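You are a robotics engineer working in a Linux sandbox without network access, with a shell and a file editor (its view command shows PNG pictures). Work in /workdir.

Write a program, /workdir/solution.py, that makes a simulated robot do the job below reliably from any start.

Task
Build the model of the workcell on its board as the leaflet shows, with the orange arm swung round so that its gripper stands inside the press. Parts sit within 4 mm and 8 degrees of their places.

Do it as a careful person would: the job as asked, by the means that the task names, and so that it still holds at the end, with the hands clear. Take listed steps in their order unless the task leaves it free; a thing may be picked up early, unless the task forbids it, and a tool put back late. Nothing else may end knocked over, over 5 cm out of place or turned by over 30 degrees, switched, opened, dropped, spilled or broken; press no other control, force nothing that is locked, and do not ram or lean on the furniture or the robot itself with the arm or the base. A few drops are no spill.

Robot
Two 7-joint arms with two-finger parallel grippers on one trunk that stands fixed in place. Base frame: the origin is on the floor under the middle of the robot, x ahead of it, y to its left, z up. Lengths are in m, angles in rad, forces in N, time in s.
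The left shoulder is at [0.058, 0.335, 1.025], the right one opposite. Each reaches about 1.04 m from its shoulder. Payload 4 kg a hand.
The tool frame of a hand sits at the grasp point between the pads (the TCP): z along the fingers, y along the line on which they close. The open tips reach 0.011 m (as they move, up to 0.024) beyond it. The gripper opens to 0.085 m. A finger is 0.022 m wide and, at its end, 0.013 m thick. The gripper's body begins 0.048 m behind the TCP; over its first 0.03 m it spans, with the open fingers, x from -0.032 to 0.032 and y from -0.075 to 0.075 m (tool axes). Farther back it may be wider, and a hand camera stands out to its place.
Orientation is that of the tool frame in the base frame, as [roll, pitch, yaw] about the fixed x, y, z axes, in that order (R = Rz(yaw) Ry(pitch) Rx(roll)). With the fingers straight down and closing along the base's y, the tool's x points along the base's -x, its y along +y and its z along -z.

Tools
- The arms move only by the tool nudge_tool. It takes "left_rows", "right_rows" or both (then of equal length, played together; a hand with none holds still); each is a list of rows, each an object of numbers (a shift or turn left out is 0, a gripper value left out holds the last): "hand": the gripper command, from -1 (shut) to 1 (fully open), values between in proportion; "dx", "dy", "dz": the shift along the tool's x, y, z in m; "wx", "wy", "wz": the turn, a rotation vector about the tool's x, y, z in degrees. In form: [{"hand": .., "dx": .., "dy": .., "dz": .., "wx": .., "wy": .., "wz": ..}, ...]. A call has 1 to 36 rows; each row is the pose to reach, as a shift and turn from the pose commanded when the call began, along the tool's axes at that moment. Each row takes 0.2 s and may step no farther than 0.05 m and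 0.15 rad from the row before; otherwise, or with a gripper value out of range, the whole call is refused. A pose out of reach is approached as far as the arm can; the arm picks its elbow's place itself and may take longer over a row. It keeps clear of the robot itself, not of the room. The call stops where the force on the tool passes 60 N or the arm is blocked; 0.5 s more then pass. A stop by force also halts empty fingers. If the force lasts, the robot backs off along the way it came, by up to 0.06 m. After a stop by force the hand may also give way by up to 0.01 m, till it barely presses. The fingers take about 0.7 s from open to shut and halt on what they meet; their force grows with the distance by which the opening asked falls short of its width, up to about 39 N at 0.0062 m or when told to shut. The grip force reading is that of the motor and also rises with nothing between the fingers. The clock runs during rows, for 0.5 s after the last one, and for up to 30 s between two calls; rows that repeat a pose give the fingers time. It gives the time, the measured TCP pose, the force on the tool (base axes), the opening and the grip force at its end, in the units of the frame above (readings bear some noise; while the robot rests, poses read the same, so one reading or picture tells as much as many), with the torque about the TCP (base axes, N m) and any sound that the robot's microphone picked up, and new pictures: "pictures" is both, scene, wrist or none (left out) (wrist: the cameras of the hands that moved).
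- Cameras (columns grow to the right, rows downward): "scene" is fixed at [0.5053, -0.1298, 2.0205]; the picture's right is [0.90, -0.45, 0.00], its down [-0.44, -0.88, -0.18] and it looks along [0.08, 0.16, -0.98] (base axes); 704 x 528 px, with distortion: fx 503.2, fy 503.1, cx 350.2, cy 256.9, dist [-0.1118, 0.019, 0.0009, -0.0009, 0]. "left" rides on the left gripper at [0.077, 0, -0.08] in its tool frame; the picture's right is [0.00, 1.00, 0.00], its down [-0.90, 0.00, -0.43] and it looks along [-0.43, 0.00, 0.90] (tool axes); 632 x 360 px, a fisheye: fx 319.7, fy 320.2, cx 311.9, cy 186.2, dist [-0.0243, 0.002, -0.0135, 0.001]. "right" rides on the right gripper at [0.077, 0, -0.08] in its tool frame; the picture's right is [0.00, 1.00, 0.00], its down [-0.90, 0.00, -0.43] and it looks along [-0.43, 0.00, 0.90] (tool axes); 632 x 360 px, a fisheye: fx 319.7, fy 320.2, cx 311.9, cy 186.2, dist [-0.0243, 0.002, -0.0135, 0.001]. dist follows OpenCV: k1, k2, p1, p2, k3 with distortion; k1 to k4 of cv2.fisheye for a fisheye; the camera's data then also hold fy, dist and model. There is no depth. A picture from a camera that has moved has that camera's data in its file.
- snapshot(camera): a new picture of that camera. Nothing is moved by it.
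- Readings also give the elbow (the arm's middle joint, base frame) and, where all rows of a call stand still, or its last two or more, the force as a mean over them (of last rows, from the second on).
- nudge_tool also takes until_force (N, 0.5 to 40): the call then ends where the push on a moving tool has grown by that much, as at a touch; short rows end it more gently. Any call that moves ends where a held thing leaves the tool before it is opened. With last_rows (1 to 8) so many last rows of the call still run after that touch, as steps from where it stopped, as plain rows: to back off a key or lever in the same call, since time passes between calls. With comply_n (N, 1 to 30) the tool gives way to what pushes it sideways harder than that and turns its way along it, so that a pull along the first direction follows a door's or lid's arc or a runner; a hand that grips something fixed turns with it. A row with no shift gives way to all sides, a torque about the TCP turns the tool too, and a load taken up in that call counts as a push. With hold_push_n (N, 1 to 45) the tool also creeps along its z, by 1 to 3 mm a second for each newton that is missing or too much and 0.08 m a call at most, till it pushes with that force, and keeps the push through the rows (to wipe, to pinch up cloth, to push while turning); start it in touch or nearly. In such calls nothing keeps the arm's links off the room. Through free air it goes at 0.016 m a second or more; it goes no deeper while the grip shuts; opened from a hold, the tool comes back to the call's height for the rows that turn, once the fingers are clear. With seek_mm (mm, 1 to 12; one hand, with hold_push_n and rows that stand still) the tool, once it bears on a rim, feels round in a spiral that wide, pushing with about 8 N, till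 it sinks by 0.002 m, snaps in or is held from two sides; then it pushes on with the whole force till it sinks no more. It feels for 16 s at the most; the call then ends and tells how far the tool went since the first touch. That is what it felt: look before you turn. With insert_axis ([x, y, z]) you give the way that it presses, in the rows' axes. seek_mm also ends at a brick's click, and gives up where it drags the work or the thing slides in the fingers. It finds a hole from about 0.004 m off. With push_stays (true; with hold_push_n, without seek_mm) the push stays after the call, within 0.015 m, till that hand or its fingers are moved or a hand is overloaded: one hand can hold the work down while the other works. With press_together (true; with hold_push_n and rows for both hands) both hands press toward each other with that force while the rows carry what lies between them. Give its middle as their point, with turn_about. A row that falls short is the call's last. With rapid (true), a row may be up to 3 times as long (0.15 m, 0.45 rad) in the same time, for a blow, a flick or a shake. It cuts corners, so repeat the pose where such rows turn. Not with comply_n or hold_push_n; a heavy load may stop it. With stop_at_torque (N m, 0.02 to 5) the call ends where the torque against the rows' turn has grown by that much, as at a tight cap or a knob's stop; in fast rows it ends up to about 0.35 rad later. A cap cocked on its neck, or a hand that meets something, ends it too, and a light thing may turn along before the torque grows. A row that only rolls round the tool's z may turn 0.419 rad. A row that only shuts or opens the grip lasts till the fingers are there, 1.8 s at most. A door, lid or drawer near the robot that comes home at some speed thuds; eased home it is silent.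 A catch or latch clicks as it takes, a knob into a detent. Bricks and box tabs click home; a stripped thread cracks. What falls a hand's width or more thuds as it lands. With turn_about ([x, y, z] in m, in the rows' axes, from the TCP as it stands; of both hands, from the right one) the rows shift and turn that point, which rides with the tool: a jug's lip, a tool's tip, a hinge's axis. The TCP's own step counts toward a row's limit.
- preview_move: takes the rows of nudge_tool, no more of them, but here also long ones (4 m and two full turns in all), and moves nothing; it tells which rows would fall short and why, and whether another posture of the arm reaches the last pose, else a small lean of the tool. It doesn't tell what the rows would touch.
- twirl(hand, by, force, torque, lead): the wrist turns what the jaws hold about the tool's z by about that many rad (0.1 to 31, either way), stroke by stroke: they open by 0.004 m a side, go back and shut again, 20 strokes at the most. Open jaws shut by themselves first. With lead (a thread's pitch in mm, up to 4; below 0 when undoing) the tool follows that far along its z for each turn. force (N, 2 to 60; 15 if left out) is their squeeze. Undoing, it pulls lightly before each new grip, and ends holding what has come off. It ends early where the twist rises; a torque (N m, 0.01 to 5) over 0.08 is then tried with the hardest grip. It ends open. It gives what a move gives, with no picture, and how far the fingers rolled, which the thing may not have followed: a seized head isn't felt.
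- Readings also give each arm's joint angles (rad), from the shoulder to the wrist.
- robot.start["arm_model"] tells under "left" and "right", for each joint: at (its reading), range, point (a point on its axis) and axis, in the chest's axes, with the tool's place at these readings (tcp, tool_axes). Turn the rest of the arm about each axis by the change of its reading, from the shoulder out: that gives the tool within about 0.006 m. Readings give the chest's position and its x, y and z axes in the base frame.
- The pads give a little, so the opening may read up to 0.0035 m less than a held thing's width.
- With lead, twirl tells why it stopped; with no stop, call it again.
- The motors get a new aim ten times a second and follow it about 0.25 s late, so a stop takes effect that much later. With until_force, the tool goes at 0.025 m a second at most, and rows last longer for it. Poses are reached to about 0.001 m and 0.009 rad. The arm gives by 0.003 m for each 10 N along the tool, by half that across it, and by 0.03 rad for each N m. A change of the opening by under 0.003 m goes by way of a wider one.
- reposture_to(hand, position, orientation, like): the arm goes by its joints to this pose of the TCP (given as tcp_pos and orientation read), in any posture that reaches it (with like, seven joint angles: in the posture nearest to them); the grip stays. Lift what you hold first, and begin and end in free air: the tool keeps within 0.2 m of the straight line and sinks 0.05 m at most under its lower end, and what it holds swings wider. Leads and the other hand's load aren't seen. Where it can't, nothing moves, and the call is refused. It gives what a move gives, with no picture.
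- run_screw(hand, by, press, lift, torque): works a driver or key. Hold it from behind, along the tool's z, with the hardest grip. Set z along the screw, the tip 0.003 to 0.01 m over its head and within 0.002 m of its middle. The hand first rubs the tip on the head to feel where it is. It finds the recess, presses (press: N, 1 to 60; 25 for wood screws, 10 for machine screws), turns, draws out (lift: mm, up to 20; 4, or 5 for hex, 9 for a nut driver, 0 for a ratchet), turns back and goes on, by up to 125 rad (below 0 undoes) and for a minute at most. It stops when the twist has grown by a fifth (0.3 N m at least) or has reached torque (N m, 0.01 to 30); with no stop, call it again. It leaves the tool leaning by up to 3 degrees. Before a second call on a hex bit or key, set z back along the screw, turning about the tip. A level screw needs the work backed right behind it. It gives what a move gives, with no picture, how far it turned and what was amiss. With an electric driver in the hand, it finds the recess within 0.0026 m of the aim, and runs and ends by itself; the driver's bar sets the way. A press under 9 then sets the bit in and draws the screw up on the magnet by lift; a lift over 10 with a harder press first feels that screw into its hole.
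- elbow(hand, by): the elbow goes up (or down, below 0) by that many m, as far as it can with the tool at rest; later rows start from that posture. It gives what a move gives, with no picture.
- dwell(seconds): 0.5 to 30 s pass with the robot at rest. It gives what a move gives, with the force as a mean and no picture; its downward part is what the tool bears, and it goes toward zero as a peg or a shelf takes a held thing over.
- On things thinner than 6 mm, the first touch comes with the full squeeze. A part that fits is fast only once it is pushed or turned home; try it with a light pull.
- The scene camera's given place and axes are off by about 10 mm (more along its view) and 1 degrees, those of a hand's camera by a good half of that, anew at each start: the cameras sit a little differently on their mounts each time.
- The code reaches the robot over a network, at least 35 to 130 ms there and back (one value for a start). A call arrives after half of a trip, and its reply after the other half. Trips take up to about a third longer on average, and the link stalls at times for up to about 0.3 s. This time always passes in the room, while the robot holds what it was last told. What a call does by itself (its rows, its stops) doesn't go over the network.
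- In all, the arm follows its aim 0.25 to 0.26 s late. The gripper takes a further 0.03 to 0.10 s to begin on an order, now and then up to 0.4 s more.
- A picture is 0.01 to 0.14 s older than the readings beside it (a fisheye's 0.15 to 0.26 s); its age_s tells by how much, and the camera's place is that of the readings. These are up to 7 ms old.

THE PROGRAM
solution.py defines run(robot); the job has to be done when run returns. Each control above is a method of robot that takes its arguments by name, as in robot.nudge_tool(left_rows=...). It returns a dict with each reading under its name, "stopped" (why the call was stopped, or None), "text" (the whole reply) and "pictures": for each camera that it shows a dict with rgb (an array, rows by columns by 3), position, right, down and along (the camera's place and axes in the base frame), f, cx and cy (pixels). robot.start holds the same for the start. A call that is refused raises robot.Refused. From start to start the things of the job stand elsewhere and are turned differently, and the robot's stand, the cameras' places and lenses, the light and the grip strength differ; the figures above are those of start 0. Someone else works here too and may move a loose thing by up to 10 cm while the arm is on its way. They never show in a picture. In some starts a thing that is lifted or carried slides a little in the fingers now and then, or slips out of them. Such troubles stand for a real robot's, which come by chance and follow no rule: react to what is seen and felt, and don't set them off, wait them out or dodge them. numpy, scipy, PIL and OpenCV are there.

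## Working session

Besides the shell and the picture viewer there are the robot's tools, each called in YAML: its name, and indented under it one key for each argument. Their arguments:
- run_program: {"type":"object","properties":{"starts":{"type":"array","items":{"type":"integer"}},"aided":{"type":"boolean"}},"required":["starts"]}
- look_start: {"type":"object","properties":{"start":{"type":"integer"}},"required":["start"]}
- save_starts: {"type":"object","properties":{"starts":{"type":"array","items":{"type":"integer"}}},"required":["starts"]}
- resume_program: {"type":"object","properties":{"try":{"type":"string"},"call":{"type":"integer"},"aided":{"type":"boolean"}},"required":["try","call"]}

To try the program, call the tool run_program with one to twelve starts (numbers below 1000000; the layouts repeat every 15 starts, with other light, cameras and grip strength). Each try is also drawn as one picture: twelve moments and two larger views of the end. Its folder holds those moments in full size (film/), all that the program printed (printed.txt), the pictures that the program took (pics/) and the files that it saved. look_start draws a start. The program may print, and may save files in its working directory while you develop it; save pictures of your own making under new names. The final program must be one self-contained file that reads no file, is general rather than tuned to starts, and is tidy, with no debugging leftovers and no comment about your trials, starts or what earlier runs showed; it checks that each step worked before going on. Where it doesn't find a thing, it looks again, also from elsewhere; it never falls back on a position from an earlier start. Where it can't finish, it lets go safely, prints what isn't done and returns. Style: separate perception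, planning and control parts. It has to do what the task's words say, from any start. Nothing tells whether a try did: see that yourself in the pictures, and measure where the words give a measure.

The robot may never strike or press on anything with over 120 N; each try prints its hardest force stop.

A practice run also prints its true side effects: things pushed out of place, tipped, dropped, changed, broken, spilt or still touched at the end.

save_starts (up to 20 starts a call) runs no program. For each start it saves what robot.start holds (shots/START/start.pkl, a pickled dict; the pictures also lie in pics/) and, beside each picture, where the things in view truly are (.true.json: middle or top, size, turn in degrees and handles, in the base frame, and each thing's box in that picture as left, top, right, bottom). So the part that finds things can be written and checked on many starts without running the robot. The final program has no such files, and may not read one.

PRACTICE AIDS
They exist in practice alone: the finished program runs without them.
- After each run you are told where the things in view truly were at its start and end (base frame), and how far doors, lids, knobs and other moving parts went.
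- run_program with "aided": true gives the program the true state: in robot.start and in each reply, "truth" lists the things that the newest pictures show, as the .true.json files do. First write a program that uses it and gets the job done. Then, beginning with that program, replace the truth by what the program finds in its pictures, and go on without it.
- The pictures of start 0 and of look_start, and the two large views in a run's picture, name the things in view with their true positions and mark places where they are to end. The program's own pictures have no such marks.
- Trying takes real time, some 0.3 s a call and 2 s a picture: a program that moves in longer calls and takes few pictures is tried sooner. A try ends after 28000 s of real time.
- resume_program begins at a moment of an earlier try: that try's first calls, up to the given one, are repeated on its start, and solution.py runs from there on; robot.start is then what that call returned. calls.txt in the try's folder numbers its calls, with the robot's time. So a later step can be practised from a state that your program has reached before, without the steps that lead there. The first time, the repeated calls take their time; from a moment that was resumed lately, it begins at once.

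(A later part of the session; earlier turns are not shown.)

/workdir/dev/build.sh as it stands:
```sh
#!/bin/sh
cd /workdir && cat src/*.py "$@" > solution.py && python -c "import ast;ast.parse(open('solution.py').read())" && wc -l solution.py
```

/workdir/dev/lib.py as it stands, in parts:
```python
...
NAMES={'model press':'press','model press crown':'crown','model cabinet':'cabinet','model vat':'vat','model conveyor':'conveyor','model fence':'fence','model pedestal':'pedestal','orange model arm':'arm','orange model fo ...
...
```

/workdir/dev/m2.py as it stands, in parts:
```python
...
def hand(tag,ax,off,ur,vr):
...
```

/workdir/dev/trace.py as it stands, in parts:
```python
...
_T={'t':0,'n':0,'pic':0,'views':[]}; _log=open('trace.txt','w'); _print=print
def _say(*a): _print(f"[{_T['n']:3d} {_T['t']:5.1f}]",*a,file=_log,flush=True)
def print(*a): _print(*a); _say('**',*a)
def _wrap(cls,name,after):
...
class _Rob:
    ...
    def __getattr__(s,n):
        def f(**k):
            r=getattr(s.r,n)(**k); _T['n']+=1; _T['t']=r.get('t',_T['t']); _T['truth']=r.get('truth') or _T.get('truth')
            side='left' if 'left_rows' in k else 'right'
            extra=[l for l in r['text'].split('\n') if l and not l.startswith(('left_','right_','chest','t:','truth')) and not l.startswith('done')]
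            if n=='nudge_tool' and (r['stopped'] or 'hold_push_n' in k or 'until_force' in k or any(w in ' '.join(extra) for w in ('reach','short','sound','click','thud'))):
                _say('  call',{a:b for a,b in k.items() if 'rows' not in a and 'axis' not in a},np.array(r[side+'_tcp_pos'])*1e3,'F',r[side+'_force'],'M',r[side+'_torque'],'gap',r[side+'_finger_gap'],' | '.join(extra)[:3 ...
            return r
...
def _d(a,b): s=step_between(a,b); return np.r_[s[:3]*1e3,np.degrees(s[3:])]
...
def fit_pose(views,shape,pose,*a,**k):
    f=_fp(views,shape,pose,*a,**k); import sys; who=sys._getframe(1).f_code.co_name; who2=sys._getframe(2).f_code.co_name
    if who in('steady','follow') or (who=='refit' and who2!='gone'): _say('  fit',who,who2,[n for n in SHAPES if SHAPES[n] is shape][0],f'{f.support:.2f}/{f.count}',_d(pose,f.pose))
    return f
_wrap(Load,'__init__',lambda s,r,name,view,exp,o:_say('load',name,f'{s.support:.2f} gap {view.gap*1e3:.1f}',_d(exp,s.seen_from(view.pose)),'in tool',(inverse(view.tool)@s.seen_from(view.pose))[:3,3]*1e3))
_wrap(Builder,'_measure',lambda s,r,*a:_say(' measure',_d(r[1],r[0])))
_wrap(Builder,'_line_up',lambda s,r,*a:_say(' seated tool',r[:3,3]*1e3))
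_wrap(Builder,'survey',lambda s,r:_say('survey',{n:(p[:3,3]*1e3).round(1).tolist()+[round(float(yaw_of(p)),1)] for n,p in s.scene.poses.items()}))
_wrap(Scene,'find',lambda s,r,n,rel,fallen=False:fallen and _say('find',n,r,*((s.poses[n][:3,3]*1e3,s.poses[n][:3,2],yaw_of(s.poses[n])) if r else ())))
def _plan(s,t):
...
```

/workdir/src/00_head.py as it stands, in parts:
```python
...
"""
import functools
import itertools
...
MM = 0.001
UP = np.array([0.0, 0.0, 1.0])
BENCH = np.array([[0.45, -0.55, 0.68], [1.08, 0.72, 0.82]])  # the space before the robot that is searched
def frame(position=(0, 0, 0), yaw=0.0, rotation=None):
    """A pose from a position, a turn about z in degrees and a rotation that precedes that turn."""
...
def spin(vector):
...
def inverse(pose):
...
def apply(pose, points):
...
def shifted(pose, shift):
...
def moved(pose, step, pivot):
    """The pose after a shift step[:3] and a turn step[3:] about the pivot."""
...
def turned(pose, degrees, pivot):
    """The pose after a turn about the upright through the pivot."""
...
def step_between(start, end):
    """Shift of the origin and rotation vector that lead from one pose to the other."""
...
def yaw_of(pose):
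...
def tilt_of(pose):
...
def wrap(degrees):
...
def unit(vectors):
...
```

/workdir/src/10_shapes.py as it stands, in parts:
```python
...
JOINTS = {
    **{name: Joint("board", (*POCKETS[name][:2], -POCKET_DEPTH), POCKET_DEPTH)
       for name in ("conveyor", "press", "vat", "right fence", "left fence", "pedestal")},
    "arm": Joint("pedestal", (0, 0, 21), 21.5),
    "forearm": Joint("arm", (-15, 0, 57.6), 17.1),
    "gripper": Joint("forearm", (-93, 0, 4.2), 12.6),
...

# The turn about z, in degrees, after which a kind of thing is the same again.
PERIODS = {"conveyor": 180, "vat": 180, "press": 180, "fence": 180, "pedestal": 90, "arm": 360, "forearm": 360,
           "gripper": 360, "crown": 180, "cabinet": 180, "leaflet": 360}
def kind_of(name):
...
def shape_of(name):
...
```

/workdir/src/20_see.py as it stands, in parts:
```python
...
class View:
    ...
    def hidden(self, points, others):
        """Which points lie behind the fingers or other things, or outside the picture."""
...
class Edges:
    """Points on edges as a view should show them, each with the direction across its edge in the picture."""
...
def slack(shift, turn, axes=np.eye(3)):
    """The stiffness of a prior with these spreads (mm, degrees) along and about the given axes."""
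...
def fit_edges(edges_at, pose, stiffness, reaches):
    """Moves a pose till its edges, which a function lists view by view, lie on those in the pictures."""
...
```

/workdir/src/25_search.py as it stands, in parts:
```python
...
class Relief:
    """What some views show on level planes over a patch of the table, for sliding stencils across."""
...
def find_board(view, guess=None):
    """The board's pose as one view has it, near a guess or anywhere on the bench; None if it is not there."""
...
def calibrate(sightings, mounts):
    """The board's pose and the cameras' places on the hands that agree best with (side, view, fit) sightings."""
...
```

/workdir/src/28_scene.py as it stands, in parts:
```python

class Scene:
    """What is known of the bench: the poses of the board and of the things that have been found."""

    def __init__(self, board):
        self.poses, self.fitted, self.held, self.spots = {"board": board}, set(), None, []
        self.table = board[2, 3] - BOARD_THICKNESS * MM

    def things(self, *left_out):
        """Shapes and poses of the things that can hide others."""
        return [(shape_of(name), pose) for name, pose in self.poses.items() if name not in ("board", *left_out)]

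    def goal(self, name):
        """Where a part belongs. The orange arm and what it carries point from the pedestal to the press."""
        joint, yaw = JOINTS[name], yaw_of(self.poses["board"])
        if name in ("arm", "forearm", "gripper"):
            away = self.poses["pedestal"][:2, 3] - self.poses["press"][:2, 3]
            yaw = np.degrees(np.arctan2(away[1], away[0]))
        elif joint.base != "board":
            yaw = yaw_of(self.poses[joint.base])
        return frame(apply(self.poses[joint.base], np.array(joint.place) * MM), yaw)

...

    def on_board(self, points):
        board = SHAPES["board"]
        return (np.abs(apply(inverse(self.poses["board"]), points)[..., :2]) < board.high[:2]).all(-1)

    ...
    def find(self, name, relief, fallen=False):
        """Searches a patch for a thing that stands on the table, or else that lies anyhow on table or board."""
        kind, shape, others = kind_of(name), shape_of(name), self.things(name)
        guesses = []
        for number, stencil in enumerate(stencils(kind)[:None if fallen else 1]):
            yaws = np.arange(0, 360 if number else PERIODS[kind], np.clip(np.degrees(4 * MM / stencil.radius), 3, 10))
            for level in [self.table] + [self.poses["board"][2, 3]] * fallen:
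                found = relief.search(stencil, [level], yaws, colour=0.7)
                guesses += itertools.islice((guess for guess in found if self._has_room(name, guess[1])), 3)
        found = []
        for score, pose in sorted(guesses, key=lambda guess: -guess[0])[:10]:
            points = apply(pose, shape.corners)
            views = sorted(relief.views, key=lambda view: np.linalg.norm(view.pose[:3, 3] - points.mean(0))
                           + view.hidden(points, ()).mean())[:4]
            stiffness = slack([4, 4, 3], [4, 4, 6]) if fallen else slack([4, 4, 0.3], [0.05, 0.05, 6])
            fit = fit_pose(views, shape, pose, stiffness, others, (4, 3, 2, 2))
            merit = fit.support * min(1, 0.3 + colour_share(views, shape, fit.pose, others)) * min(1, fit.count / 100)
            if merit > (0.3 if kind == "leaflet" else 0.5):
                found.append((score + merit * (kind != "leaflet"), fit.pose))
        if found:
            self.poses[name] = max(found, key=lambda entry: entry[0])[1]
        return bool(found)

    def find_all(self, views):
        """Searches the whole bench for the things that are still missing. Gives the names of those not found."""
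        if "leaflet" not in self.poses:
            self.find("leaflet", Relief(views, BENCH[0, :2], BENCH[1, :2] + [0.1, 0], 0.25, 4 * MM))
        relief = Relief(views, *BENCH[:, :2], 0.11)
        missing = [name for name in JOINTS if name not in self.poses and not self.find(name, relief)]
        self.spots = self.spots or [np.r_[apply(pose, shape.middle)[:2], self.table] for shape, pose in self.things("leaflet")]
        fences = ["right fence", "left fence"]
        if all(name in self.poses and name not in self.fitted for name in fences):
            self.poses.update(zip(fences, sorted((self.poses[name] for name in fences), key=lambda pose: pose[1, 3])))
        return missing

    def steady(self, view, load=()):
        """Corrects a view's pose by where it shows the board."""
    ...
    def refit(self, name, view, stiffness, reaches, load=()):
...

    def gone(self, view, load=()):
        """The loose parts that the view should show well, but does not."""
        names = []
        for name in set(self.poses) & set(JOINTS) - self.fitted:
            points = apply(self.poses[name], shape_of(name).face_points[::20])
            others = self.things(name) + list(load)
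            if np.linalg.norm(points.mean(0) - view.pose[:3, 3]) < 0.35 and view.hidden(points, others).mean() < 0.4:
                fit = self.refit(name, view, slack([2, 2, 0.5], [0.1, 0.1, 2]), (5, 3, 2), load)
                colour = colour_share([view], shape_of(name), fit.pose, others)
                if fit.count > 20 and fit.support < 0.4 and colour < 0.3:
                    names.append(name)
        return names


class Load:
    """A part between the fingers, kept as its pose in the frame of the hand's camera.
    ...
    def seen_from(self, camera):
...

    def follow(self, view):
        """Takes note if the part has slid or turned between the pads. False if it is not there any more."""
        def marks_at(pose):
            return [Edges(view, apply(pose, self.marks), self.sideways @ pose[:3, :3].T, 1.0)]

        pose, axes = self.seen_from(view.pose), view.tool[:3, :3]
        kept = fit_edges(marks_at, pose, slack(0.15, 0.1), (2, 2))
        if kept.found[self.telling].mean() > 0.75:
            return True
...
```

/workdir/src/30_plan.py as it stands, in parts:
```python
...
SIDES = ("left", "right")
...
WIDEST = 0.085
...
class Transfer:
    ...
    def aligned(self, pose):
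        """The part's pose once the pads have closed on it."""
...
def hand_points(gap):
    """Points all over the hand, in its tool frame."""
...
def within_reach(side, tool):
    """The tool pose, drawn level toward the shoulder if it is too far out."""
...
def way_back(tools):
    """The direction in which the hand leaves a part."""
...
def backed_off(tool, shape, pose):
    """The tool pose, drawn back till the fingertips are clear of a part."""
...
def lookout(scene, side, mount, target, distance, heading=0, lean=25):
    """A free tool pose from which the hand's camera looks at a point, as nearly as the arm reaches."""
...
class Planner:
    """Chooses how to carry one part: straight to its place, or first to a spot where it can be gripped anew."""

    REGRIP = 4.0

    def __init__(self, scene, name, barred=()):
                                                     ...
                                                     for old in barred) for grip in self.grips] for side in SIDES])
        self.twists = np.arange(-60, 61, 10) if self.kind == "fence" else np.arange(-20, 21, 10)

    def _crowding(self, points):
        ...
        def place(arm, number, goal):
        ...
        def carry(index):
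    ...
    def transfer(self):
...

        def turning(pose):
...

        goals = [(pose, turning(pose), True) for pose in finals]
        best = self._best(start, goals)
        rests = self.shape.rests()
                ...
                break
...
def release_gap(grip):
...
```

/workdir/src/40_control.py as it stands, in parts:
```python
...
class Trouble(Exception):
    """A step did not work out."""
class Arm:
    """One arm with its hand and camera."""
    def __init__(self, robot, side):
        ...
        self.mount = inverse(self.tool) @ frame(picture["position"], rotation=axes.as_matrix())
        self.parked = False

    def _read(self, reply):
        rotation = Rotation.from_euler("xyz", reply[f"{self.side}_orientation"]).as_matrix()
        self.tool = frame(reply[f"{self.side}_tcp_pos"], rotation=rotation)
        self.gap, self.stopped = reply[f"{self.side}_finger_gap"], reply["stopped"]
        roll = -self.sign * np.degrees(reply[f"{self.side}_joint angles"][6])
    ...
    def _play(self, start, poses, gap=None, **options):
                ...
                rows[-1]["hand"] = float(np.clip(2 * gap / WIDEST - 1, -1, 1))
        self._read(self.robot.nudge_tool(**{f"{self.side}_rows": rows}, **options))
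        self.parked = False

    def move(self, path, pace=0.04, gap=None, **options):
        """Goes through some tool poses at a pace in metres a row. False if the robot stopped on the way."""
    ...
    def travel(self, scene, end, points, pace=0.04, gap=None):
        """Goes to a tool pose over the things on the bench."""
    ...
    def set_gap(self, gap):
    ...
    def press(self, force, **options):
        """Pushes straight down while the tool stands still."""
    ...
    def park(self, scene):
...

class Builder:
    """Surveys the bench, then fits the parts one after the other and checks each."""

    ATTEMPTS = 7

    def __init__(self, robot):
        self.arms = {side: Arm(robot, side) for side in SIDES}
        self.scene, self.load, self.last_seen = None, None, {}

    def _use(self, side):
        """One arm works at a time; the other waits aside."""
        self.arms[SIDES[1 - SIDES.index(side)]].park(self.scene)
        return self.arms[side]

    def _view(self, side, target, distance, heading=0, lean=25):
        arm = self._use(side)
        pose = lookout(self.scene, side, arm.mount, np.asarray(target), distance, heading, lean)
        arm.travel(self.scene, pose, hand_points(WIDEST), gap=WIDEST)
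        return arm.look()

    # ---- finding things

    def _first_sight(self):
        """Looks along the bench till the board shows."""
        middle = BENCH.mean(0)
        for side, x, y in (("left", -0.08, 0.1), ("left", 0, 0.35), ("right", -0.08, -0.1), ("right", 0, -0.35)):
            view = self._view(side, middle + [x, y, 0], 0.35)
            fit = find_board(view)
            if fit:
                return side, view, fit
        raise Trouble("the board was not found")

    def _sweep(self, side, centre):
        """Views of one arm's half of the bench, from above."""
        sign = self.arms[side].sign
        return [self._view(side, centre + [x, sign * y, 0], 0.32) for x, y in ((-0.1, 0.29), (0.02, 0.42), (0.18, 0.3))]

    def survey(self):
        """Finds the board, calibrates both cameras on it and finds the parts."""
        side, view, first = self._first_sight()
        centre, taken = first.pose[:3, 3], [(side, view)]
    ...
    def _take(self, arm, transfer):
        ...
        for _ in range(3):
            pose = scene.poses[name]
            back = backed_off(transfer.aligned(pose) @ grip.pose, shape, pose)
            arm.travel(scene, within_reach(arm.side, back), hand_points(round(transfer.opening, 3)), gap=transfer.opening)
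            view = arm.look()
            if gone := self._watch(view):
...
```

```bash
cd /workdir && python - <<'E'
def sub(p,a,b,n=1):
    s=open(p).read(); assert s.count(a)>=1,(p,a); open(p,'w').write(s.replace(a,b,n))
def between(p,a,b,new):
    s=open(p).read(); i=s.index(a); j=s.index(b,i) if b else len(s); open(p,'w').write(s[:i]+new+s[j:])
p='src/10_shapes.py'
sub(p,'''# The turn about z, in degrees, after''','''# The parts of the orange arm, and how far each hangs forward in the play of its socket, in degrees.
SAGS = {"arm": 1.5, "forearm": 1.7, "gripper": 1.5}

# The turn about z, in degrees, after''')
p='src/28_scene.py'
between(p,'    def goal(self','    def on_board','''    def outward(self):
        """The level direction from the press to the pedestal. The orange arm points against it."""
        return unit((self.poses["pedestal"] - self.poses["press"])[:3, 3] * [1, 1, 0])

    def goal(self, name):
        """Where a part belongs on the part that bears it."""
        joint = JOINTS[name]
        goal = self.poses[joint.base] @ frame(np.array(joint.place) * MM)
        if name in SAGS:
            x, y, _ = self.outward()
            goal = turned(goal, np.degrees(np.arctan2(y, x)) - yaw_of(goal), goal[:3, 3])
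        return goal

    def nearest_goal(self, name, pose):
        return like(name, self.goal(name), pose)

''')
sub(p,'''

class Scene:''','''

def like(name, pose, other):
    """Of the poses that come to the same for a symmetric part, the one whose turn is nearest to another's."""
    period = PERIODS[kind_of(name)]
    return pose @ frame(yaw=period * np.round(wrap(yaw_of(other) - yaw_of(pose)) / period))


def best_views(views, shape, pose, others, count):
    """The views that show most of a shape, and from nearest."""
    points = apply(pose, shape.face_points[::20])
    return sorted(views, key=lambda view: np.linalg.norm(view.pose[:3, 3] - points.mean(0))
                  + view.hidden(points, others).mean())[:count]


class Scene:''')
between(p,'''            points = apply(pose, shape.corners)
            views = sorted''','''            stiffness = slack([4, 4, 3]''','''            views = best_views(relief.views, shape, pose, (), 4)
''')
sub(p,'''            self.poses[name] = max(found, key=lambda entry: entry[0])[1]
''','''            self.poses[name] = like(name, max(found, key=lambda entry: entry[0])[1], self.poses["board"])
''')
between(p,'    def gone(self','    def gone(self','''    def check(self, name, views):
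        """Measures a part at its goal, where it may also sit high or askew. None if it is not there at all."""
        shape, joint, others = shape_of(name), JOINTS[name], self.things(name)
        seat = self.nearest_goal(name, self.poses.get(name, self.poses["board"]))
        seat = seat @ frame(rotation=spin([0, -np.radians(SAGS.get(name, 0)), 0]))
        views = best_views(views, shape, seat, others, 3)
        stiffness = slack([1.5, 1.5, 1], [0.5, 1, 2], seat[:3, :3]) if name in SAGS else slack([1.5, 1.5, 0.5], [0.2, 0.2, 2])
        best = fit_pose(views, shape, seat, stiffness, others, (6, 4, 2, 2))
        if best.support < 0.85:
            starts = [seat @ frame(UP * joint.depth * MM)]
            for axis, sign in itertools.product((0, 1), (-1, 1)):
                edge = np.eye(3)[axis] * shape.high[axis] * sign
                tilt = np.cross(UP, unit(edge)) * min(joint.depth * MM / (2 * shape.high[axis]), 0.25)
                starts += [seat @ moved(np.eye(4), np.r_[unit(edge) * -slip * MM, tilt], edge) for slip in (0, 5)]
            fits = [fit_pose(views, shape, start, slack(3, 2.5), others, (8, 5, 3, 2, 2)) for start in starts]
            askew = max(fits, key=lambda fit: fit.found.sum())
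            best = askew if askew.support > best.support + 0.15 and askew.count > 0.7 * best.count else best
        if best.support < 0.4:
            return None
        step = step_between(seat, best.pose)
        self.poses[name] = best.pose
        return np.linalg.norm(step[:3]) / MM, np.degrees(np.linalg.norm(step[3:]))

''')
between(p,'    def follow(self, view):',None,'''    def _slides(self, view):
        """Poses that the part may have slid to, and the stiffness of a fit that lets it slide."""
        pose, axes = self.seen_from(view.pose), view.tool[:3, :3]
        starts = [moved(pose, np.r_[axes @ [x * MM, 0, z * MM], axes[:, 1] * np.radians(turn)], view.tool[:3, 3])
                  for x in (0, -5, 5) for z in (0, 4, 8, 12) for turn in (0, -4, 4, -8, 8, -13, 13, -19, 19)]
        return starts, slack([3, 0.3, 3], [0.3, 3, 0.3], axes)

    def follow(self, view):
        """Takes note if the part has slid or turned between the pads. False if the marks do not show any more."""
        def marks_at(pose):
            return [Edges(view, apply(pose, self.marks), self.sideways @ pose[:3, :3].T, 1.0)]

        kept = fit_edges(marks_at, self.seen_from(view.pose), slack(0.15, 0.1), (2, 2))
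        if kept.found[self.telling].mean() > 0.75:
            return True
        starts, stiffness = self._slides(view)
        slid = max((fit_edges(marks_at, start, stiffness, (8, 5, 3, 2, 2)) for start in starts),
                   key=lambda fit: fit.found.sum() - 100 * np.linalg.norm((fit.pose - kept.pose)[:3, 3]))
        if slid.found.sum() > kept.found.sum() + 0.2 * self.telling.sum() + 3:
            self.place = inverse(view.pose) @ slid.pose
        return max(kept.support, slid.support) > 0.4

    def follow_from_aside(self, view, aside, others):
        """The same for a flat part, which its own hand sees edge-on, by a view from the other hand."""
        starts, stiffness = self._slides(view)
        best = fit_pose([aside], self.shape, starts[0], stiffness, others, (3, 2, 2))
        if best.support < 0.8:
            fits = [fit_pose([aside], self.shape, start, stiffness, others, (6, 4, 3, 2, 2)) for start in starts]
            best = max([best, *fits], key=lambda fit: fit.found.sum())
        if best.support > 0.4:
            self.place = inverse(view.pose) @ best.pose
        return best.support > 0.4
''')
p='src/30_plan.py'
sub(p,'''        goals = [(pose, turning(pose), True) for pose in finals]
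''','''        goals = [(pose, turning(pose) + self.FLIP * (number > 0 and tilt_of(start) < 45), True)
                 for number, pose in enumerate(finals)]
''')
sub(p,'    REGRIP = 4.0\n','    REGRIP, FLIP = 4.0, 8.0\n')
sub(p,'''        self.twists = np.arange(-60, 61, 10) if self.kind == "fence" else np.arange(-20, 21, 10)
''','''        pose = scene.poses[name]
        twist = 0 if scene.on_board(pose[:3, 3]) or tilt_of(pose) > 3 else 60 if self.kind == "fence" else 20
        self.twists = np.arange(-twist, twist + 1, 10)
''')
p='src/40_control.py'
sub(p,'''        self._read(self.robot.nudge_tool(**{f"{self.side}_rows": rows}, **options))
        self.parked = False
''','''        self.parked = False
        try:
            self._read(self.robot.nudge_tool(**{f"{self.side}_rows": rows}, **options))
        except self.robot.Refused as refusal:
            raise Trouble(str(refusal)) from refusal
''')
between(p,'class Builder:',None,'''class Builder:
    """Surveys the bench, then fits the parts one after the other and checks each."""

    ATTEMPTS = 7

    def __init__(self, robot):
        self.arms = {side: Arm(robot, side) for side in SIDES}
        self.scene, self.load, self.last_seen, self.stands = None, None, {}, {}

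    def _other(self, side):
        return self.arms[SIDES[1 - SIDES.index(side)]]

    def _use(self, side):
        """One arm works at a time; the other waits aside."""
        self._other(side).park(self.scene)
        return self.arms[side]

    def _view(self, side, target, distance, heading=0, lean=25):
        arm = self._use(side)
        pose = lookout(self.scene, side, arm.mount, np.asarray(target), distance, heading, lean)
        arm.travel(self.scene, pose, hand_points(WIDEST), gap=WIDEST)
        return arm.look()

    # ---- finding things

    def _first_sight(self):
        """Looks along the bench till the board shows."""
        middle = BENCH.mean(0)
        for side, x, y in (("left", -0.08, 0.1), ("left", 0, 0.35), ("right", -0.08, -0.1), ("right", 0, -0.35)):
            view = self._view(side, middle + [x, y, 0], 0.35)
            fit = find_board(view)
            if fit:
                return side, view, fit
        raise Trouble("the board was not found")

    def _sweep(self, side, centre):
        """Views of one arm's half of the bench, from above."""
        sign = self.arms[side].sign
        return [self._view(side, centre + [x, sign * y, 0], 0.32) for x, y in ((-0.1, 0.29), (0.02, 0.42), (0.18, 0.3))]

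    def survey(self):
        """Finds the board, calibrates both cameras on it and finds the parts."""
        side, view, first = self._first_sight()
        centre, taken = first.pose[:3, 3], [(side, view)]
        for side in sorted(SIDES, key=lambda other: other != side):
            sign = self.arms[side].sign
            views = [self._view(side, centre + [0, sign * 0.08, 0], 0.35)] if side != taken[0][0] else []
            views += self._sweep(side, centre)
            views.append(self._view(side, centre + [0, sign * 0.05, 0], 0.3, -sign * 80, 55))
            views.append(self._view(side, centre + [0, sign * 0.07, 0], 0.26, sign * 80, -10))
            taken += [(side, view) for view in views]
        sightings = [(side, view, fit) for side, view in taken if (fit := find_board(view, first.pose))]
        board, mounts = calibrate(sightings, {side: arm.mount for side, arm in self.arms.items()})
        for side, view in taken:
            self.arms[side].mount, view.pose = mounts[side], view.tool @ mounts[side]
        self.scene = Scene(board)
        self.scene.find_all([view for _, view in taken])

    def _lose(self, name, place=None):
        pose = self.scene.poses.pop(name, None)
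        self.scene.fitted.discard(name)
        self.last_seen[name] = apply(pose, shape_of(name).middle) if place is None else place

    def _search(self, name):
        """Looks for a part around where it was last seen, then all over the bench."""
        scene, centre, views = self.scene, self.scene.poses["board"][:3, 3], []
        if name in self.last_seen:
            near = np.r_[self.last_seen[name][:2], scene.table]
            side = "left" if near[1] > 0 else "right"
            for x, y, lean in ((-0.06, -0.05, 25), (0.05, 0.05, 45), (0.08, -0.08, 25), (-0.08, 0.08, 25)):
                views.append(self._view(side, near + [x, y, 0], 0.32, lean=lean))
                scene.steady(views[-1])
                if len(views) % 2 == 0 and scene.find_near(name, views, near):
                    return
        for side in SIDES:
            views += self._sweep(side, centre)
            views += [self._view(side, centre + [x, self.arms[side].sign * 0.08, 0], 0.32) for x in (-0.07, 0.12)]
        if not scene.find(name, Relief(views, *BENCH[:, :2], 0.12, 3 * MM), True):
            raise Trouble(f"the {name} was not found")

    def _watch(self, view, load=()):
        """Takes note of loose parts that are no longer where they were."""
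        gone = self.scene.gone(view, load)
        for name in gone:
            self._lose(name)
        return gone

    def inspect(self):
        """Looks at the model from all sides. Parts that are out of place count as loose again."""
        scene, views = self.scene, []
        centre = scene.poses["board"][:3, 3] + 0.05 * UP
        for side in sorted(SIDES, key=lambda side: self.arms[side].parked):
            sign = self.arms[side].sign
            views += [self._view(side, centre + [0, sign * y, 0], 0.27, -sign * heading, lean)
                      for y, heading, lean in ((0.08, 80, 55), (0.1, 0, 25), (0.07, 10, 55))]
        for view in views:
            scene.steady(view)
        for name in [name for name in JOINTS if name in scene.fitted]:
            if not scene.check(name, views):
                print(f"{name}: it is out of place")
            if name not in scene.poses:
                self._lose(name, scene.goal(name)[:3, 3])

    # ---- one carry

    def _take(self, arm, transfer):
        scene, name, grip, shape = self.scene, transfer.name, transfer.grip, shape_of(transfer.name)
        for _ in range(3):
            pose = scene.poses[name]
            back = backed_off(transfer.aligned(pose) @ grip.pose, shape, pose)
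            arm.travel(scene, within_reach(arm.side, back), hand_points(round(transfer.opening, 3)), gap=transfer.opening)
            view = arm.look()
            if gone := self._watch(view):
                raise Trouble(f"not where it was: {', '.join(gone)}")
            fit = scene.refit(name, view, slack([3, 3, 0.5], [0.2, 0.2, 3]), (10, 6, 4, 2, 2))
            if fit.support < 0.45:
                self._lose(name)
                raise Trouble("it does not show where it was")
            scene.poses[name] = fit.pose
            if np.linalg.norm(apply(fit.pose, grip.spot) - apply(pose, grip.spot)) < 5 * MM:
                break
        pose = transfer.aligned(scene.poses[name])
        tool = pose @ grip.pose
        back = shifted(tool, way_back(tool) * (arm.tool - tool)[2, 3] / way_back(tool)[2])
        if not arm.move([within_reach(arm.side, back), tool], 0.02, until_force=7):
            arm.move([back], 0.02)
            self._lose(name)
            raise Trouble("the fingers met something")
        arm.set_gap(0)
        load = Load(name, arm.look(), pose, scene.things(name))
        if abs(arm.gap - grip.width) > min(5 * MM, 0.6 * grip.width) or load.support < 0.4:
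            arm.set_gap(transfer.opening)
            arm.move([back], 0.02)
            self._lose(name)
            raise Trouble("the grip missed")
        self.load, scene.held = load, name
        if name not in self.stands or not scene.at_goal(name, pose[:3, 3]):
            self.stands[name] = pose
        del scene.poses[name]

    def _held(self, arm):
        """The load's pose in the tool frame."""
        return self.load.seen_from(arm.mount)

    def _carry(self, arm, pose):
        held = self._held(arm)
        points = np.vstack([hand_points(round(arm.gap, 3)), apply(held, self.load.shape.face_points)])
        self._use(arm.side).travel(self.scene, within_reach(arm.side, pose @ inverse(held)), points, 0.025)

    def _witness(self, arm, transfer):
        """For a fence, brings the other hand to where its camera sees the fence's face, and gives that arm."""
        if kind_of(transfer.name) != "fence" or not transfer.final:
            return None
        other = self._other(arm.side)
        pose = lookout(self.scene, other.side, other.mount, transfer.goal[:3, 3] + 0.03 * UP, 0.3, -other.sign * 20, 55)
        other.travel(self.scene, pose, hand_points(WIDEST), gap=WIDEST)
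        return other

    def _measure(self, arm, transfer, witness):
        """The load's pose and its goal, as the newest pictures show them."""
        scene, name, load, view = self.scene, transfer.name, self.load, arm.look()
        if arm.gap < transfer.grip.width / 2 or (kind_of(name) != "fence" and not load.follow(view)):
            raise Trouble("it is not in the hand as it was")
        scene.steady(view, [(load.shape, load.seen_from(view.pose))])
        if witness:
            aside = witness.look()
            scene.steady(aside, [(load.shape, load.seen_from(view.pose))])
            if not load.follow_from_aside(view, aside, scene.things()):
                raise Trouble("it is not in the hand as it was")
        pose = load.seen_from(view.pose)
        if not transfer.final:
            return pose, transfer.goal
        base = JOINTS[name].base
        if base != "board":
            fit = scene.refit(base, view, slack([0.5, 0.5, 0.3], [0.1, 0.1, 1]), (4, 3, 2, 2), [(load.shape, pose)])
            if fit.support > 0.5:
                scene.poses[base] = fit.pose
        return pose, scene.nearest_goal(name, pose)

    def _line_up(self, arm, transfer, witness, height, turn=0.0):
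        """Brings the load to a height above its goal. Gives the tool pose that would seat it."""
        for look in range(5):
            pose, goal = self._measure(arm, transfer, witness)
            step = step_between(pose, turned(goal, turn, goal[:3, 3]))
            if np.linalg.norm(step[3:5]) < np.radians(0.6):
                step[3:5] = 0
            seated = moved(arm.tool, step, pose[:3, 3])
            errors = np.linalg.norm(step[:2]) + self.load.shape.radius * np.linalg.norm(step[3:]) / 2
            if look == 4 or (errors < 1.3 * MM and abs(step[2] + height) < 3 * MM):
                break
            above = shifted(seated, UP * max(-step[2], height + 3 * MM))
            if not arm.move([above, shifted(seated, UP * height)], 0.003):
                raise Trouble(arm.stopped)
        return seated

    def _insert(self, arm, transfer, witness):
        """Lowers the load into its place; where it catches, feels for the way in or lines it up anew."""
        name, depth = transfer.name, JOINTS[transfer.name].depth * MM
        for turn in np.degrees(np.array([0, 1, -1, 2, -2]) * 0.7 * MM / self.load.shape.radius):
            seated = self._line_up(arm, transfer, witness, depth + 3 * MM, turn)
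            start = shifted(seated, UP * (arm.tool[2, 3] - seated[2, 3] - 1.5 * MM))
            if name == "gripper":  # the forearm would not bear a push
                arm.move([start, shifted(seated, MM * UP)], 0.002, until_force=3)
            else:
                arm.move([start, shifted(seated, -3 * MM * UP)], 0.002, until_force=5)
                if arm.tool[2, 3] - seated[2, 3] > 1.5 * MM and arm.gap > transfer.grip.width / 2:
                    arm.press(8, seek_mm=4)
            if arm.gap < transfer.grip.width / 2:
                raise Trouble("it has left the hand")
            if arm.tool[2, 3] - seated[2, 3] < 3 * MM:
                return
            if not arm.move([shifted(arm.tool, UP * (seated[2, 3] + depth + 8 * MM - arm.tool[2, 3]))], 0.005):
                raise Trouble(arm.stopped)
        raise Trouble("it does not go in")

    def _swing(self, arm):
        """With the gripper on its peg and still in hand, swings the orange arm to the middle of the press."""
        aside = np.cross(UP, self.scene.outward())
        miss = (self.scene.poses["press"] - self.scene.goal("gripper"))[:3, 3] @ aside
        if abs(miss) > MM:
            arm.move([shifted(arm.tool, aside * miss)], 0.002, until_force=5)

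    def _release(self, arm, grip, pose):
        arm.set_gap(release_gap(grip))
        name, self.load, self.scene.held = self.load.name, None, None
        self.scene.poses[name] = pose
        arm.move([within_reach(arm.side, backed_off(arm.tool, shape_of(name), pose))], 0.015)

    def _set_down(self, arm, grip, floor):
        """Lowers the load till it touches something or its underside is just below a height, and lets go."""
        lowest = apply(arm.tool @ self._held(arm), self.load.shape.corners)[:, 2].min()
        arm.move([shifted(arm.tool, UP * (floor - 4 * MM - lowest))], 0.004, until_force=3)
        self._release(arm, grip, arm.tool @ self._held(arm))

    def _put(self, arm, transfer):
        scene, name = self.scene, transfer.name
        self._carry(arm, shifted(transfer.goal, UP * (14 + JOINTS[name].depth * transfer.final) * MM))
        witness = self._witness(arm, transfer)
        if not transfer.final:
            self._line_up(arm, transfer, witness, 5 * MM)
            self._set_down(arm, transfer.grip, apply(transfer.goal, self.load.shape.corners)[:, 2].min())
            return
        self._insert(arm, transfer, witness)
        if name == "gripper":
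            self._swing(arm)
        self._release(arm, transfer.grip, scene.nearest_goal(name, transfer.goal))
        view = (witness or arm).look()
        scene.steady(view)
        if not scene.check(name, [view]):
            self._lose(name, transfer.goal[:3, 3])
            raise Trouble("it does not show in its place")

    def _recover(self, arm, transfer):
        """After a trouble: a part that is still held goes back to where it stood, one that has slipped is missing."""
        name = transfer.name
        if arm.gap > 1.5 * MM:
            try:
                self._carry(arm, shifted(self.stands[name], 25 * MM * UP))
            except Trouble as trouble:
                print(f"{name}: {trouble}")
        if arm.gap > 1.5 * MM:
            self._set_down(arm, transfer.grip, self.scene.table)
        else:
            self.load = self.scene.held = None
            self._lose(name, arm.tool[:3, 3])
            arm.move([within_reach(arm.side, shifted(arm.tool, way_back(arm.tool) * 0.04))], 0.015)

    def _step(self, name, barred):
        """Finds what is missing, or else carries a part once."""
        scene = self.scene
        if missing := [other for other in JOINTS if other not in scene.poses]:
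            return self._search(missing[0])
        transfer = Planner(scene, name, barred).transfer()
        if transfer is None:
            self._lose(name)
            raise Trouble("no way to grip it was found")
        arm = self._use(transfer.side)
        try:
            self._take(arm, transfer)
            self._put(arm, transfer)
        except Trouble:
            barred.append(transfer)
            if self.load:
                self._recover(arm, transfer)
            raise

    def build(self):
        """Works through the leaflet's steps till a last look finds all parts in place, or one part fails for good."""
        self.survey()
        tries, barred = collections.Counter(), collections.defaultdict(list)
        while True:
            if not self.undone():
                self.inspect()
            if not self.undone():
                return
            name = self.undone()[0]
            tries[name] += 1
            if tries[name] > self.ATTEMPTS:
                raise Trouble(f"the {name} could not be fitted")
            try:
                self._step(name, barred[name])
            except Trouble as trouble:
                print(f"{name}: {trouble}")

    def undone(self):
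        return [name for name in JOINTS if not self.scene or name not in self.scene.fitted]

    def finish(self):
        """Takes both hands out of the way."""
        for arm in self.arms.values():
            with contextlib.suppress(Trouble):
                arm.park(self.scene)


def run(robot):
    builder = Builder(robot)
    try:
        builder.build()
    except Trouble as trouble:
        print(f"Stopped: {trouble}")
    builder.finish()
    print(f"Not fitted: {', '.join(builder.undone())}" if builder.undone() else "The model is built.")
''')
sub(p,'    ATTEMPTS = 7','    ATTEMPTS = 12')
sub('src/00_head.py','import functools','import collections\nimport contextlib\nimport functools')
p='src/28_scene.py'
sub(p,'''        """Measures a part at its goal, where it may also sit high or askew. None if it is not there at all."""
        shape, joint, others = shape_of(name), JOINTS[name], self.things(name)
        seat = self.nearest_goal(name, self.poses.get(name, self.poses["board"]))
''','''        """Measures a part at its goal, where it may also sit high or askew. True if it is well seated."""
        shape, joint, others = shape_of(name), JOINTS[name], self.things(name)
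        seat = self.nearest_goal(name, self.poses.pop(name, self.poses["board"]))
        self.fitted.discard(name)
''')
sub(p,'''        if best.support < 0.4:
            return None
        step = step_between(seat, best.pose)
        self.poses[name] = best.pose
        return np.linalg.norm(step[:3]) / MM, np.degrees(np.linalg.norm(step[3:]))
''','''        if best.support > 0.4:
            self.poses[name], step = best.pose, step_between(seat, best.pose)
            if np.linalg.norm(step[:3]) < 3.2 * MM and np.linalg.norm(step[3:]) < np.radians(5):
                self.fitted.add(name)
        return name in self.fitted
''')
sub(p,'''    def find_all(self''','''    def at_goal(self, name, place):
        """Whether a place is so near to a part's goal that the part may have got in there."""
        ready = JOINTS[name].base in (*self.fitted, "board") and (name not in SAGS or "press" in self.poses)
        return ready and np.linalg.norm(self.goal(name)[:2, 3] - place[:2]) < 0.03 + shape_of(name).radius

    def find_near(self, name, views, place):
        """Searches for a part around a place, first in its goal if that is near."""
        if self.at_goal(name, place):
            self.check(name, views)
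        return name in self.poses or self.find(name, Relief(views, place[:2] - 0.16, place[:2] + 0.16, 0.12), True)

    def find_all(self''')
E
cat > dev/u4.py <<'E'
from r import *
def scene_at(d):
    S=Scene(d['poses']['board']); S.poses=dict(d['poses']); return S
for run in sys.argv[1:]:
    D=load(run); V=D['views']; print(run); carry={}
    for i,d in enumerate(V):
        if i and V[i-1]['load'] and not d['load'] and V[i-1]['load'][0] in d['poses']:
            name=V[i-1]['load'][0]; S=scene_at(d); S.poses.update(carry); P=S.nearest_goal(name,S.poses[name]); t=time.time()
            fs=[]; _o=fit_pose
            def fit_pose(*a,**k): f=_o(*a,**k); fs.append(f); return f
            import lib; lib.fit_pose=fit_pose
            ok=S.check(name,[view(d)]); lib.fit_pose=fit_pose=_o
            if name in S.poses:
                Q=S.poses[name]; m=apply(Q,shape_of(name).middle); c=[t for t in d['truth'] if NAMES.get(t['name'])==kind_of(name)]; c=min(c,key=lambda t:np.linalg.norm(m-t['centre']))
                if name in SAGS: carry[name]=Q
                s=step_between(P,Q); print(f" {name:11s}",ok,f"{fs[0].support:.2f}/{fs[0].count} askew {max([f.support for f in fs[1:]],default=0):.2f}",np.r_[s[:3]*1e3,np.degrees(s[3:])],'err',(m-c['centre'])*1e3,f"tilt {tilt_of(Q):.1f}/{c['tilt']} {time.time()-t:.1f}s")
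            else: print(name,'none',[round(f.support,2) for f in fs])
E
cd dev && python u4.py 011_start5 011_start0 011_start3
```

```text
011_start5
 conveyor    True 0.88/620 askew 0.00 [-0.46 -0.15  0.12 -0.03 -0.06 -0.28] err [-0.42 -0.58 -1.15] tilt 0.1/0 0.1s
 press       True 0.56/336 askew 0.61 [-0.83  0.32  0.13  0.    0.02 -0.16] err [ 0.17 -0.15 -0.29] tilt 0.0/0 1.0s
 vat         True 0.60/171 askew 0.41 [-0.41 -0.43 -0.16  0.02  0.01 -0.16] err [-0.42 -0.87 -1.08] tilt 0.0/0 0.2s
 right fence True 0.53/194 askew 0.81 [ 0.95  0.23  0.04  0.04 -0.   -0.84] err [ 0.99 -0.22 -1.08] tilt 0.0/0 0.4s
 left fence  True 0.67/163 askew 0.77 [-0.95 -0.05  0.08  0.    0.37 -0.25] err [-0.61 10.53 -5.04] tilt 0.4/6 0.4s
 pedestal    True 0.86/206 askew 0.00 [ 0.05  0.67  0.25 -0.01  0.   -0.01] err [ 0.08  0.21 -0.42] tilt 0.0/0 0.0s
 arm         True 0.53/210 askew 0.38 [ 0.15  0.22  0.43 -0.24 -0.11  0.99] err [ 0.16 -0.4  -0.74] tilt 0.3/0 0.5s
 forearm     True 0.65/281 askew 0.67 [-0.01  0.55  0.59 -1.54 -0.    0.47] err [ 0.24 -0.63 -0.77] tilt 1.8/3 0.6s
 gripper     True 0.74/314 askew 0.65 [-1.   -0.37 -2.38 -3.76 -0.01  0.94] err [-0.31 -0.85 -1.08] tilt 5.5/5 0.5s
011_start0
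 conveyor    True 0.82/600 askew 0.84 [-0.16 -0.56  0.07 -0.02 -0.08  0.  ] err [-0.25  0.2  -1.5 ] tilt 0.1/0 0.9s
 press       True 0.68/370 askew 0.70 [-0.05  0.25  0.2   0.   -0.08 -0.05] err [-1.08  0.02 -0.53] tilt 0.1/0 1.0s
 vat         True 0.67/172 askew 0.41 [-0.28 -0.12 -0.06  0.    0.01  0.68] err [-0.22 -0.38 -1.29] tilt 0.0/0 0.2s
 right fence True 0.49/76 askew 0.81 [ 0.78  0.02  0.08 -0.03 -0.13 -0.08] err [-0.35 -0.23 -1.34] tilt 0.1/0 0.4s
 left fence  True 0.83/198 askew 0.80 [-0.82 -0.13  0.2   0.01  0.51 -0.29] err [-0.36 -0.41 -1.23] tilt 0.5/0 0.4s
 pedestal    True 0.76/207 askew 0.71 [-0.14  0.7  -0.11 -0.    0.01 -0.41] err [-0.15  0.47 -1.09] tilt 0.0/0 0.2s
 arm         True 0.57/252 askew 0.37 [-0.16  0.42  0.35 -0.32  0.07 -0.51] err [-0.15 -0.61 -1.41] tilt 0.3/0 0.6s
 forearm     True 0.67/285 askew 0.63 [ 0.12  0.54  1.1  -1.45  0.03 -1.44] err [ 0.13  0.17 -0.93] tilt 1.7/3 0.5s
 gripper     True 0.71/357 askew 0.73 [-0.3  -0.04 -2.15 -4.08 -0.07 -0.64] err [-0.41 -0.71 -1.16] tilt 5.8/5 0.5s
011_start3
 conveyor    True 0.93/602 askew 0.00 [-0.44 -0.14  0.05 -0.02  0.06  0.08] err [-0.61 -0.62 -0.52] tilt 0.1/0 0.1s
 press       True 0.68/362 askew 0.69 [-0.38  0.08 -0.18  0.01 -0.09 -0.56] err [ 1.81 -0.34  0.11] tilt 0.1/0 1.1s
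 vat         True 0.70/168 askew 0.70 [ 0.09 -0.56  0.01  0.02  0.04 -0.01] err [ 2.4  -1.17 -0.2 ] tilt 0.0/0 0.2s
 right fence True 0.64/194 askew 0.82 [-0.63  0.3   0.19  0.05  0.41  0.34] err [ 0.67 -1.4  -0.23] tilt 0.4/0 0.4s
 left fence  False 0.63/196 askew 0.79 [-1.67  4.52  3.61  4.01  0.57  0.79] err [-0.03  3.39 -0.93] tilt 4.0/6 0.4s
 left fence  True 0.57/236 askew 0.88 [ 0.39  0.58  0.01  0.02 -0.33  0.09] err [ 1.23  8.91 -4.4 ] tilt 0.3/6 0.4s
 pedestal    True 0.75/130 askew 0.87 [-0.24 -0.15  0.45  0.01 -0.01  0.1 ] err [ 0.76 -0.56  0.49] tilt 0.0/0 0.2s
 arm         True 0.66/202 askew 0.48 [-0.24 -0.06  0.33  0.01  0.09  0.07] err [ 0.61 -0.54 -0.09] tilt 0.1/0 0.5s
 forearm     True 0.68/249 askew 0.58 [ 1.06  1.65  0.7  -1.57  0.03  0.56] err [1.37 0.24 0.17] tilt 1.6/3 0.4s
 gripper     True 0.66/362 askew 0.69 [ 0.57 -0.61 -1.72 -3.79  0.02  0.13] err [ 2.42 -1.2   0.8 ] tilt 5.4/5 0.5s
 crown       True 0.85/273 askew 0.00 [-0.07  0.07 -0.05 -0.01 -0.01 -0.06] err [ 1.48 -0.53 -0.55] tilt 0.2/0 0.0s
 cabinet     True 0.82/144 askew 0.80 [ 0.02  0.19 -0.18  0.   -0.01  0.21] err [ 1.07 -0.26 -1.33] tilt 0.0/0 0.2s
```

```bash
cd /workdir && sed -i 's/SAGS = .*/SAGS = {"arm": 0, "forearm": 3, "gripper": 2}/' src/10_shapes.py && cat dev/q1.py && python - <<'E'
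p='dev/trace.py'; s=open(p).read()
s=s.replace("if who in('steady','follow') or (who=='refit' and who2!='gone'):","if (who=='steady' and f.support<0.8) or who=='follow_from_aside' or (who=='refit' and who2!='gone'):")
s=s.replace("_wrap(Builder,'_measure',lambda s,r,*a:_say(' measure',_d(r[1],r[0])))","""_N={'model press':'press','model press crown':'crown','model cabinet':'cabinet','model vat':'vat','model conveyor':'conveyor','model fence':'fence','model pedestal':'pedestal','orange model arm':'arm','orange model forearm':'forearm','model gripper':'gripper'}
def _err(name,P):
    m=apply(P,shape_of(name).middle); c=[t for t in _T.get('truth') or () if _N.get(t['name'])==kind_of(name)]
    if not c: return ''
    t=min(c,key=lambda t:np.linalg.norm(m-t['centre'])); return f"ERR {(m-t['centre'])*1e3} tilt {tilt_of(P):.1f}/{t['tilt']}"
_wrap(Builder,'_measure',lambda s,r,arm,t,w:_say(' measure',_d(r[1],r[0]),_err(t.name,r[0])))
_fo=Load.follow
def _follow(s,v):
    a=s.seen_from(v.pose); r=_fo(s,v); d=_d(a,s.seen_from(v.pose))
    if not r or np.abs(d).max()>1e-6: print(s.name,'SLID' if r else 'no marks',d)
    return r
Load.follow=_follow
_ck=Scene.check
def _check(s,n,views):
    r=_ck(s,n,views); _say('check',n,r,len(views),*((_d(s.nearest_goal(n,s.poses[n]),s.poses[n]),_err(n,s.poses[n])) if n in s.poses else ())); return r
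Scene.check=_check""")
s=s.replace("_wrap(Builder,'_line_up',lambda s,r,*a:_say(' seated tool',r[:3,3]*1e3))","_wrap(Builder,'_line_up',lambda s,r,*a:_say(' seated tool',r[:3,3]*1e3))")
s=s.replace("not l.startswith('done')]","not l.startswith('done') and 'joints allow' not in l]")
s=s.replace("yaw_of(s.poses[n])) if r else ())))","yaw_of(s.poses[n]),_err(n,s.poses[n])) if r else ())))")
open(p,'w').write(s)
E
dev/build.sh dev/trace.py
```

```text
from lib import *
def layout(k):
    T={}
    for f in glob.glob(f'/workdir/shots/{k}/pics/*.true.json'):
        d=json.load(open(f)); d=d if isinstance(d,list) else d['things']
        for t in d:
            if t['name']=='model leaflet': T['leaflet']=frame([*t['centre'][:2],0.74],t['yaw'])
            elif t['name'] in NAMES:
                n,P=truepose(t); P[2,3]=0.74; T[('left fence' if P[1,3]>0.1 else 'right fence') if n=='fence' else n]=P
    S=Scene(frame([0.685,0.11,0.754],-90)); T.pop('board',0); S.poses.update(T); S.spots=[np.r_[apply(p,s.middle)[:2],S.table] for s,p in S.things('leaflet')]; return S
def describe(t,start):
    tool=turned(start,t.twist,apply(start,t.grip.spot))@t.grip.pose; end=t.goal@t.grip.pose
    d=lambda T:np.linalg.norm(T[:3,3]-HAND*T[:3,2]-SHOULDERS[t.side])*1e3
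    return f"{t.side[0]} c{t.cost:.1f} w{t.grip.width*1e3:.0f} s{(t.grip.spot*1e3).round().astype(int).tolist()} tw{t.twist} lean{np.degrees(np.arccos(-tool[2,2]))*np.sign(tool[2,0]):.0f} h{heading_and_swing(tool)[0]:.0f}>{heading_and_swing(end)[0]:.0f} r{d(tool):.0f}>{d(end):.0f}"+('' if t.final else ' STAGE')
if __name__=='__main__':
  for k in map(int,sys.argv[1:]):
    S=layout(k); print('layout',k,[n for n in JOINTS if n not in S.poses])
    for n in JOINTS:
        if n not in S.poses: S.poses[n]=S.goal(n); S.fitted.add(n); continue
        for leg in range(3):
            t0=time.time(); t=Planner(S,n).transfer()
            if not t: print('  ',n,'NONE',S.poses[n][:2,3],yaw_of(S.poses[n])); break
            print('  ',n.ljust(11),f'{time.time()-t0:4.1f}s',describe(t,S.poses[n]),flush=True); S.poses[n]=t.goal
            if t.final: break
        S.poses[n]=S.goal(n); S.fitted.add(n)
1719 solution.py
```

```bash
cd /workdir/dev && sed -i "s/+('' if t.final else ' STAGE')/+('' if t.final else ' STAGE')+(' FLIP' if t.final and abs(wrap(yaw_of(t.goal)+90))>20 else '')/" q1.py && (python q1.py 0 1 2 3 4 5 6 7 > /tmp/qa.txt & python q1.py 8 9 10 11 12 13 14 > /tmp/qb.txt; wait); cat /tmp/qa.txt /tmp/qb.txt | grep -E "layout|fence|STAGE|FLIP|NONE|c[5-9]\.|c1[0-9]" | cut -c1-110
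```

```text
layout 0 []
   right fence  1.4s l c3.8 w4 s[-15, 0, 88] tw20 lean50 h-58>-90 r713>722
   left fence   0.0s l c3.9 w4 s[15, 0, 88] tw50 lean35 h-47>-90 r703>725
layout 1 []
   right fence  0.0s l c4.3 w4 s[-15, 0, 88] tw30 lean50 h-45>-90 r715>722
   left fence   0.0s l c3.9 w4 s[15, 0, 88] tw50 lean35 h-43>-90 r710>725
layout 2 []
   right fence  0.0s l c3.6 w4 s[-15, 0, 88] tw30 lean45 h-60>-90 r700>724
   left fence   0.0s l c4.2 w4 s[15, 0, 88] tw50 lean35 h-53>-90 r715>725
layout 3 []
   right fence  0.0s r c4.0 w4 s[15, 0, 88] tw-20 lean50 h63>90 r680>730
   left fence   0.0s l c3.0 w4 s[0, 0, 88] tw30 lean35 h-47>-90 r695>725
layout 4 []
   right fence  0.0s l c4.0 w4 s[-15, 0, 88] tw30 lean50 h-58>-90 r706>722
   left fence   0.1s l c11.4 w4 s[15, 0, 88] tw0 lean30 h60>-90 r703>726 FLIP
layout 5 []
   right fence  0.0s r c3.4 w4 s[15, 0, 88] tw0 lean50 h65>90 r668>730
   left fence   0.1s l c4.6 w4 s[-15, 0, 88] tw60 lean30 h-57>-90 r716>726
layout 6 []
   right fence  0.0s r c4.2 w4 s[15, 0, 88] tw-20 lean50 h55>90 r709>730
   left fence   0.0s l c2.5 w4 s[0, 0, 88] tw10 lean35 h-49>-90 r711>725
layout 7 []
   right fence  0.0s r c3.4 w4 s[15, 0, 88] tw0 lean50 h67>90 r688>730
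   left fence   0.0s l c2.4 w4 s[0, 0, 88] tw10 lean35 h-51>-90 r700>725
layout 8 []
   right fence  1.5s l c3.4 w4 s[-15, 0, 88] tw10 lean50 h-56>-90 r702>722
   left fence   0.1s l c3.7 w4 s[-15, 0, 88] tw40 lean30 h-62>-90 r713>726
layout 9 []
   right fence  0.0s r c4.6 w4 s[15, 0, 88] tw-20 lean55 h43>90 r710>727
   left fence   0.0s l c3.7 w4 s[0, 0, 88] tw50 lean35 h-43>-90 r695>725
layout 10 []
   right fence  0.0s l c3.3 w4 s[-15, 0, 88] tw0 lean50 h-54>-90 r715>722
   left fence   0.0s l c3.3 w4 s[0, 0, 88] tw40 lean35 h-48>-90 r695>725
layout 11 []
   right fence  0.0s r c3.9 w4 s[15, 0, 88] tw-20 lean50 h69>90 r700>730
   left fence   0.0s l c3.1 w4 s[0, 0, 88] tw30 lean35 h-46>-90 r707>725
   gripper     38.6s r c5.7 w18 s[0, 0, 8] tw0 lean5 h-63>-60 r719>542 STAGE
layout 12 []
   right fence  0.0s l c3.4 w4 s[-15, 0, 88] tw10 lean50 h-53>-90 r701>722
   left fence   0.1s l c3.1 w4 s[-15, 0, 88] tw30 lean30 h-57>-90 r705>726
   gripper     44.3s r c6.7 w18 s[0, 0, 8] tw0 lean-5 h113>30 r730>556 STAGE
layout 13 []
   right fence  0.0s l c4.4 w4 s[-15, 0, 88] tw20 lean55 h-53>-90 r718>721
   left fence   0.0s l c3.8 w4 s[15, 0, 88] tw50 lean35 h-44>-90 r700>725
layout 14 []
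   right fence  0.0s l c3.7 w4 s[-15, 0, 88] tw30 lean45 h-63>-90 r708>724
   left fence   5.4s l c8.4 w4 s[0, 0, 88] tw-20 lean35 h36>90 r699>695 STAGE
   left fence   0.0s l c1.8 w4 s[-15, 0, 88] tw0 lean30 h-90>-90 r714>726
```

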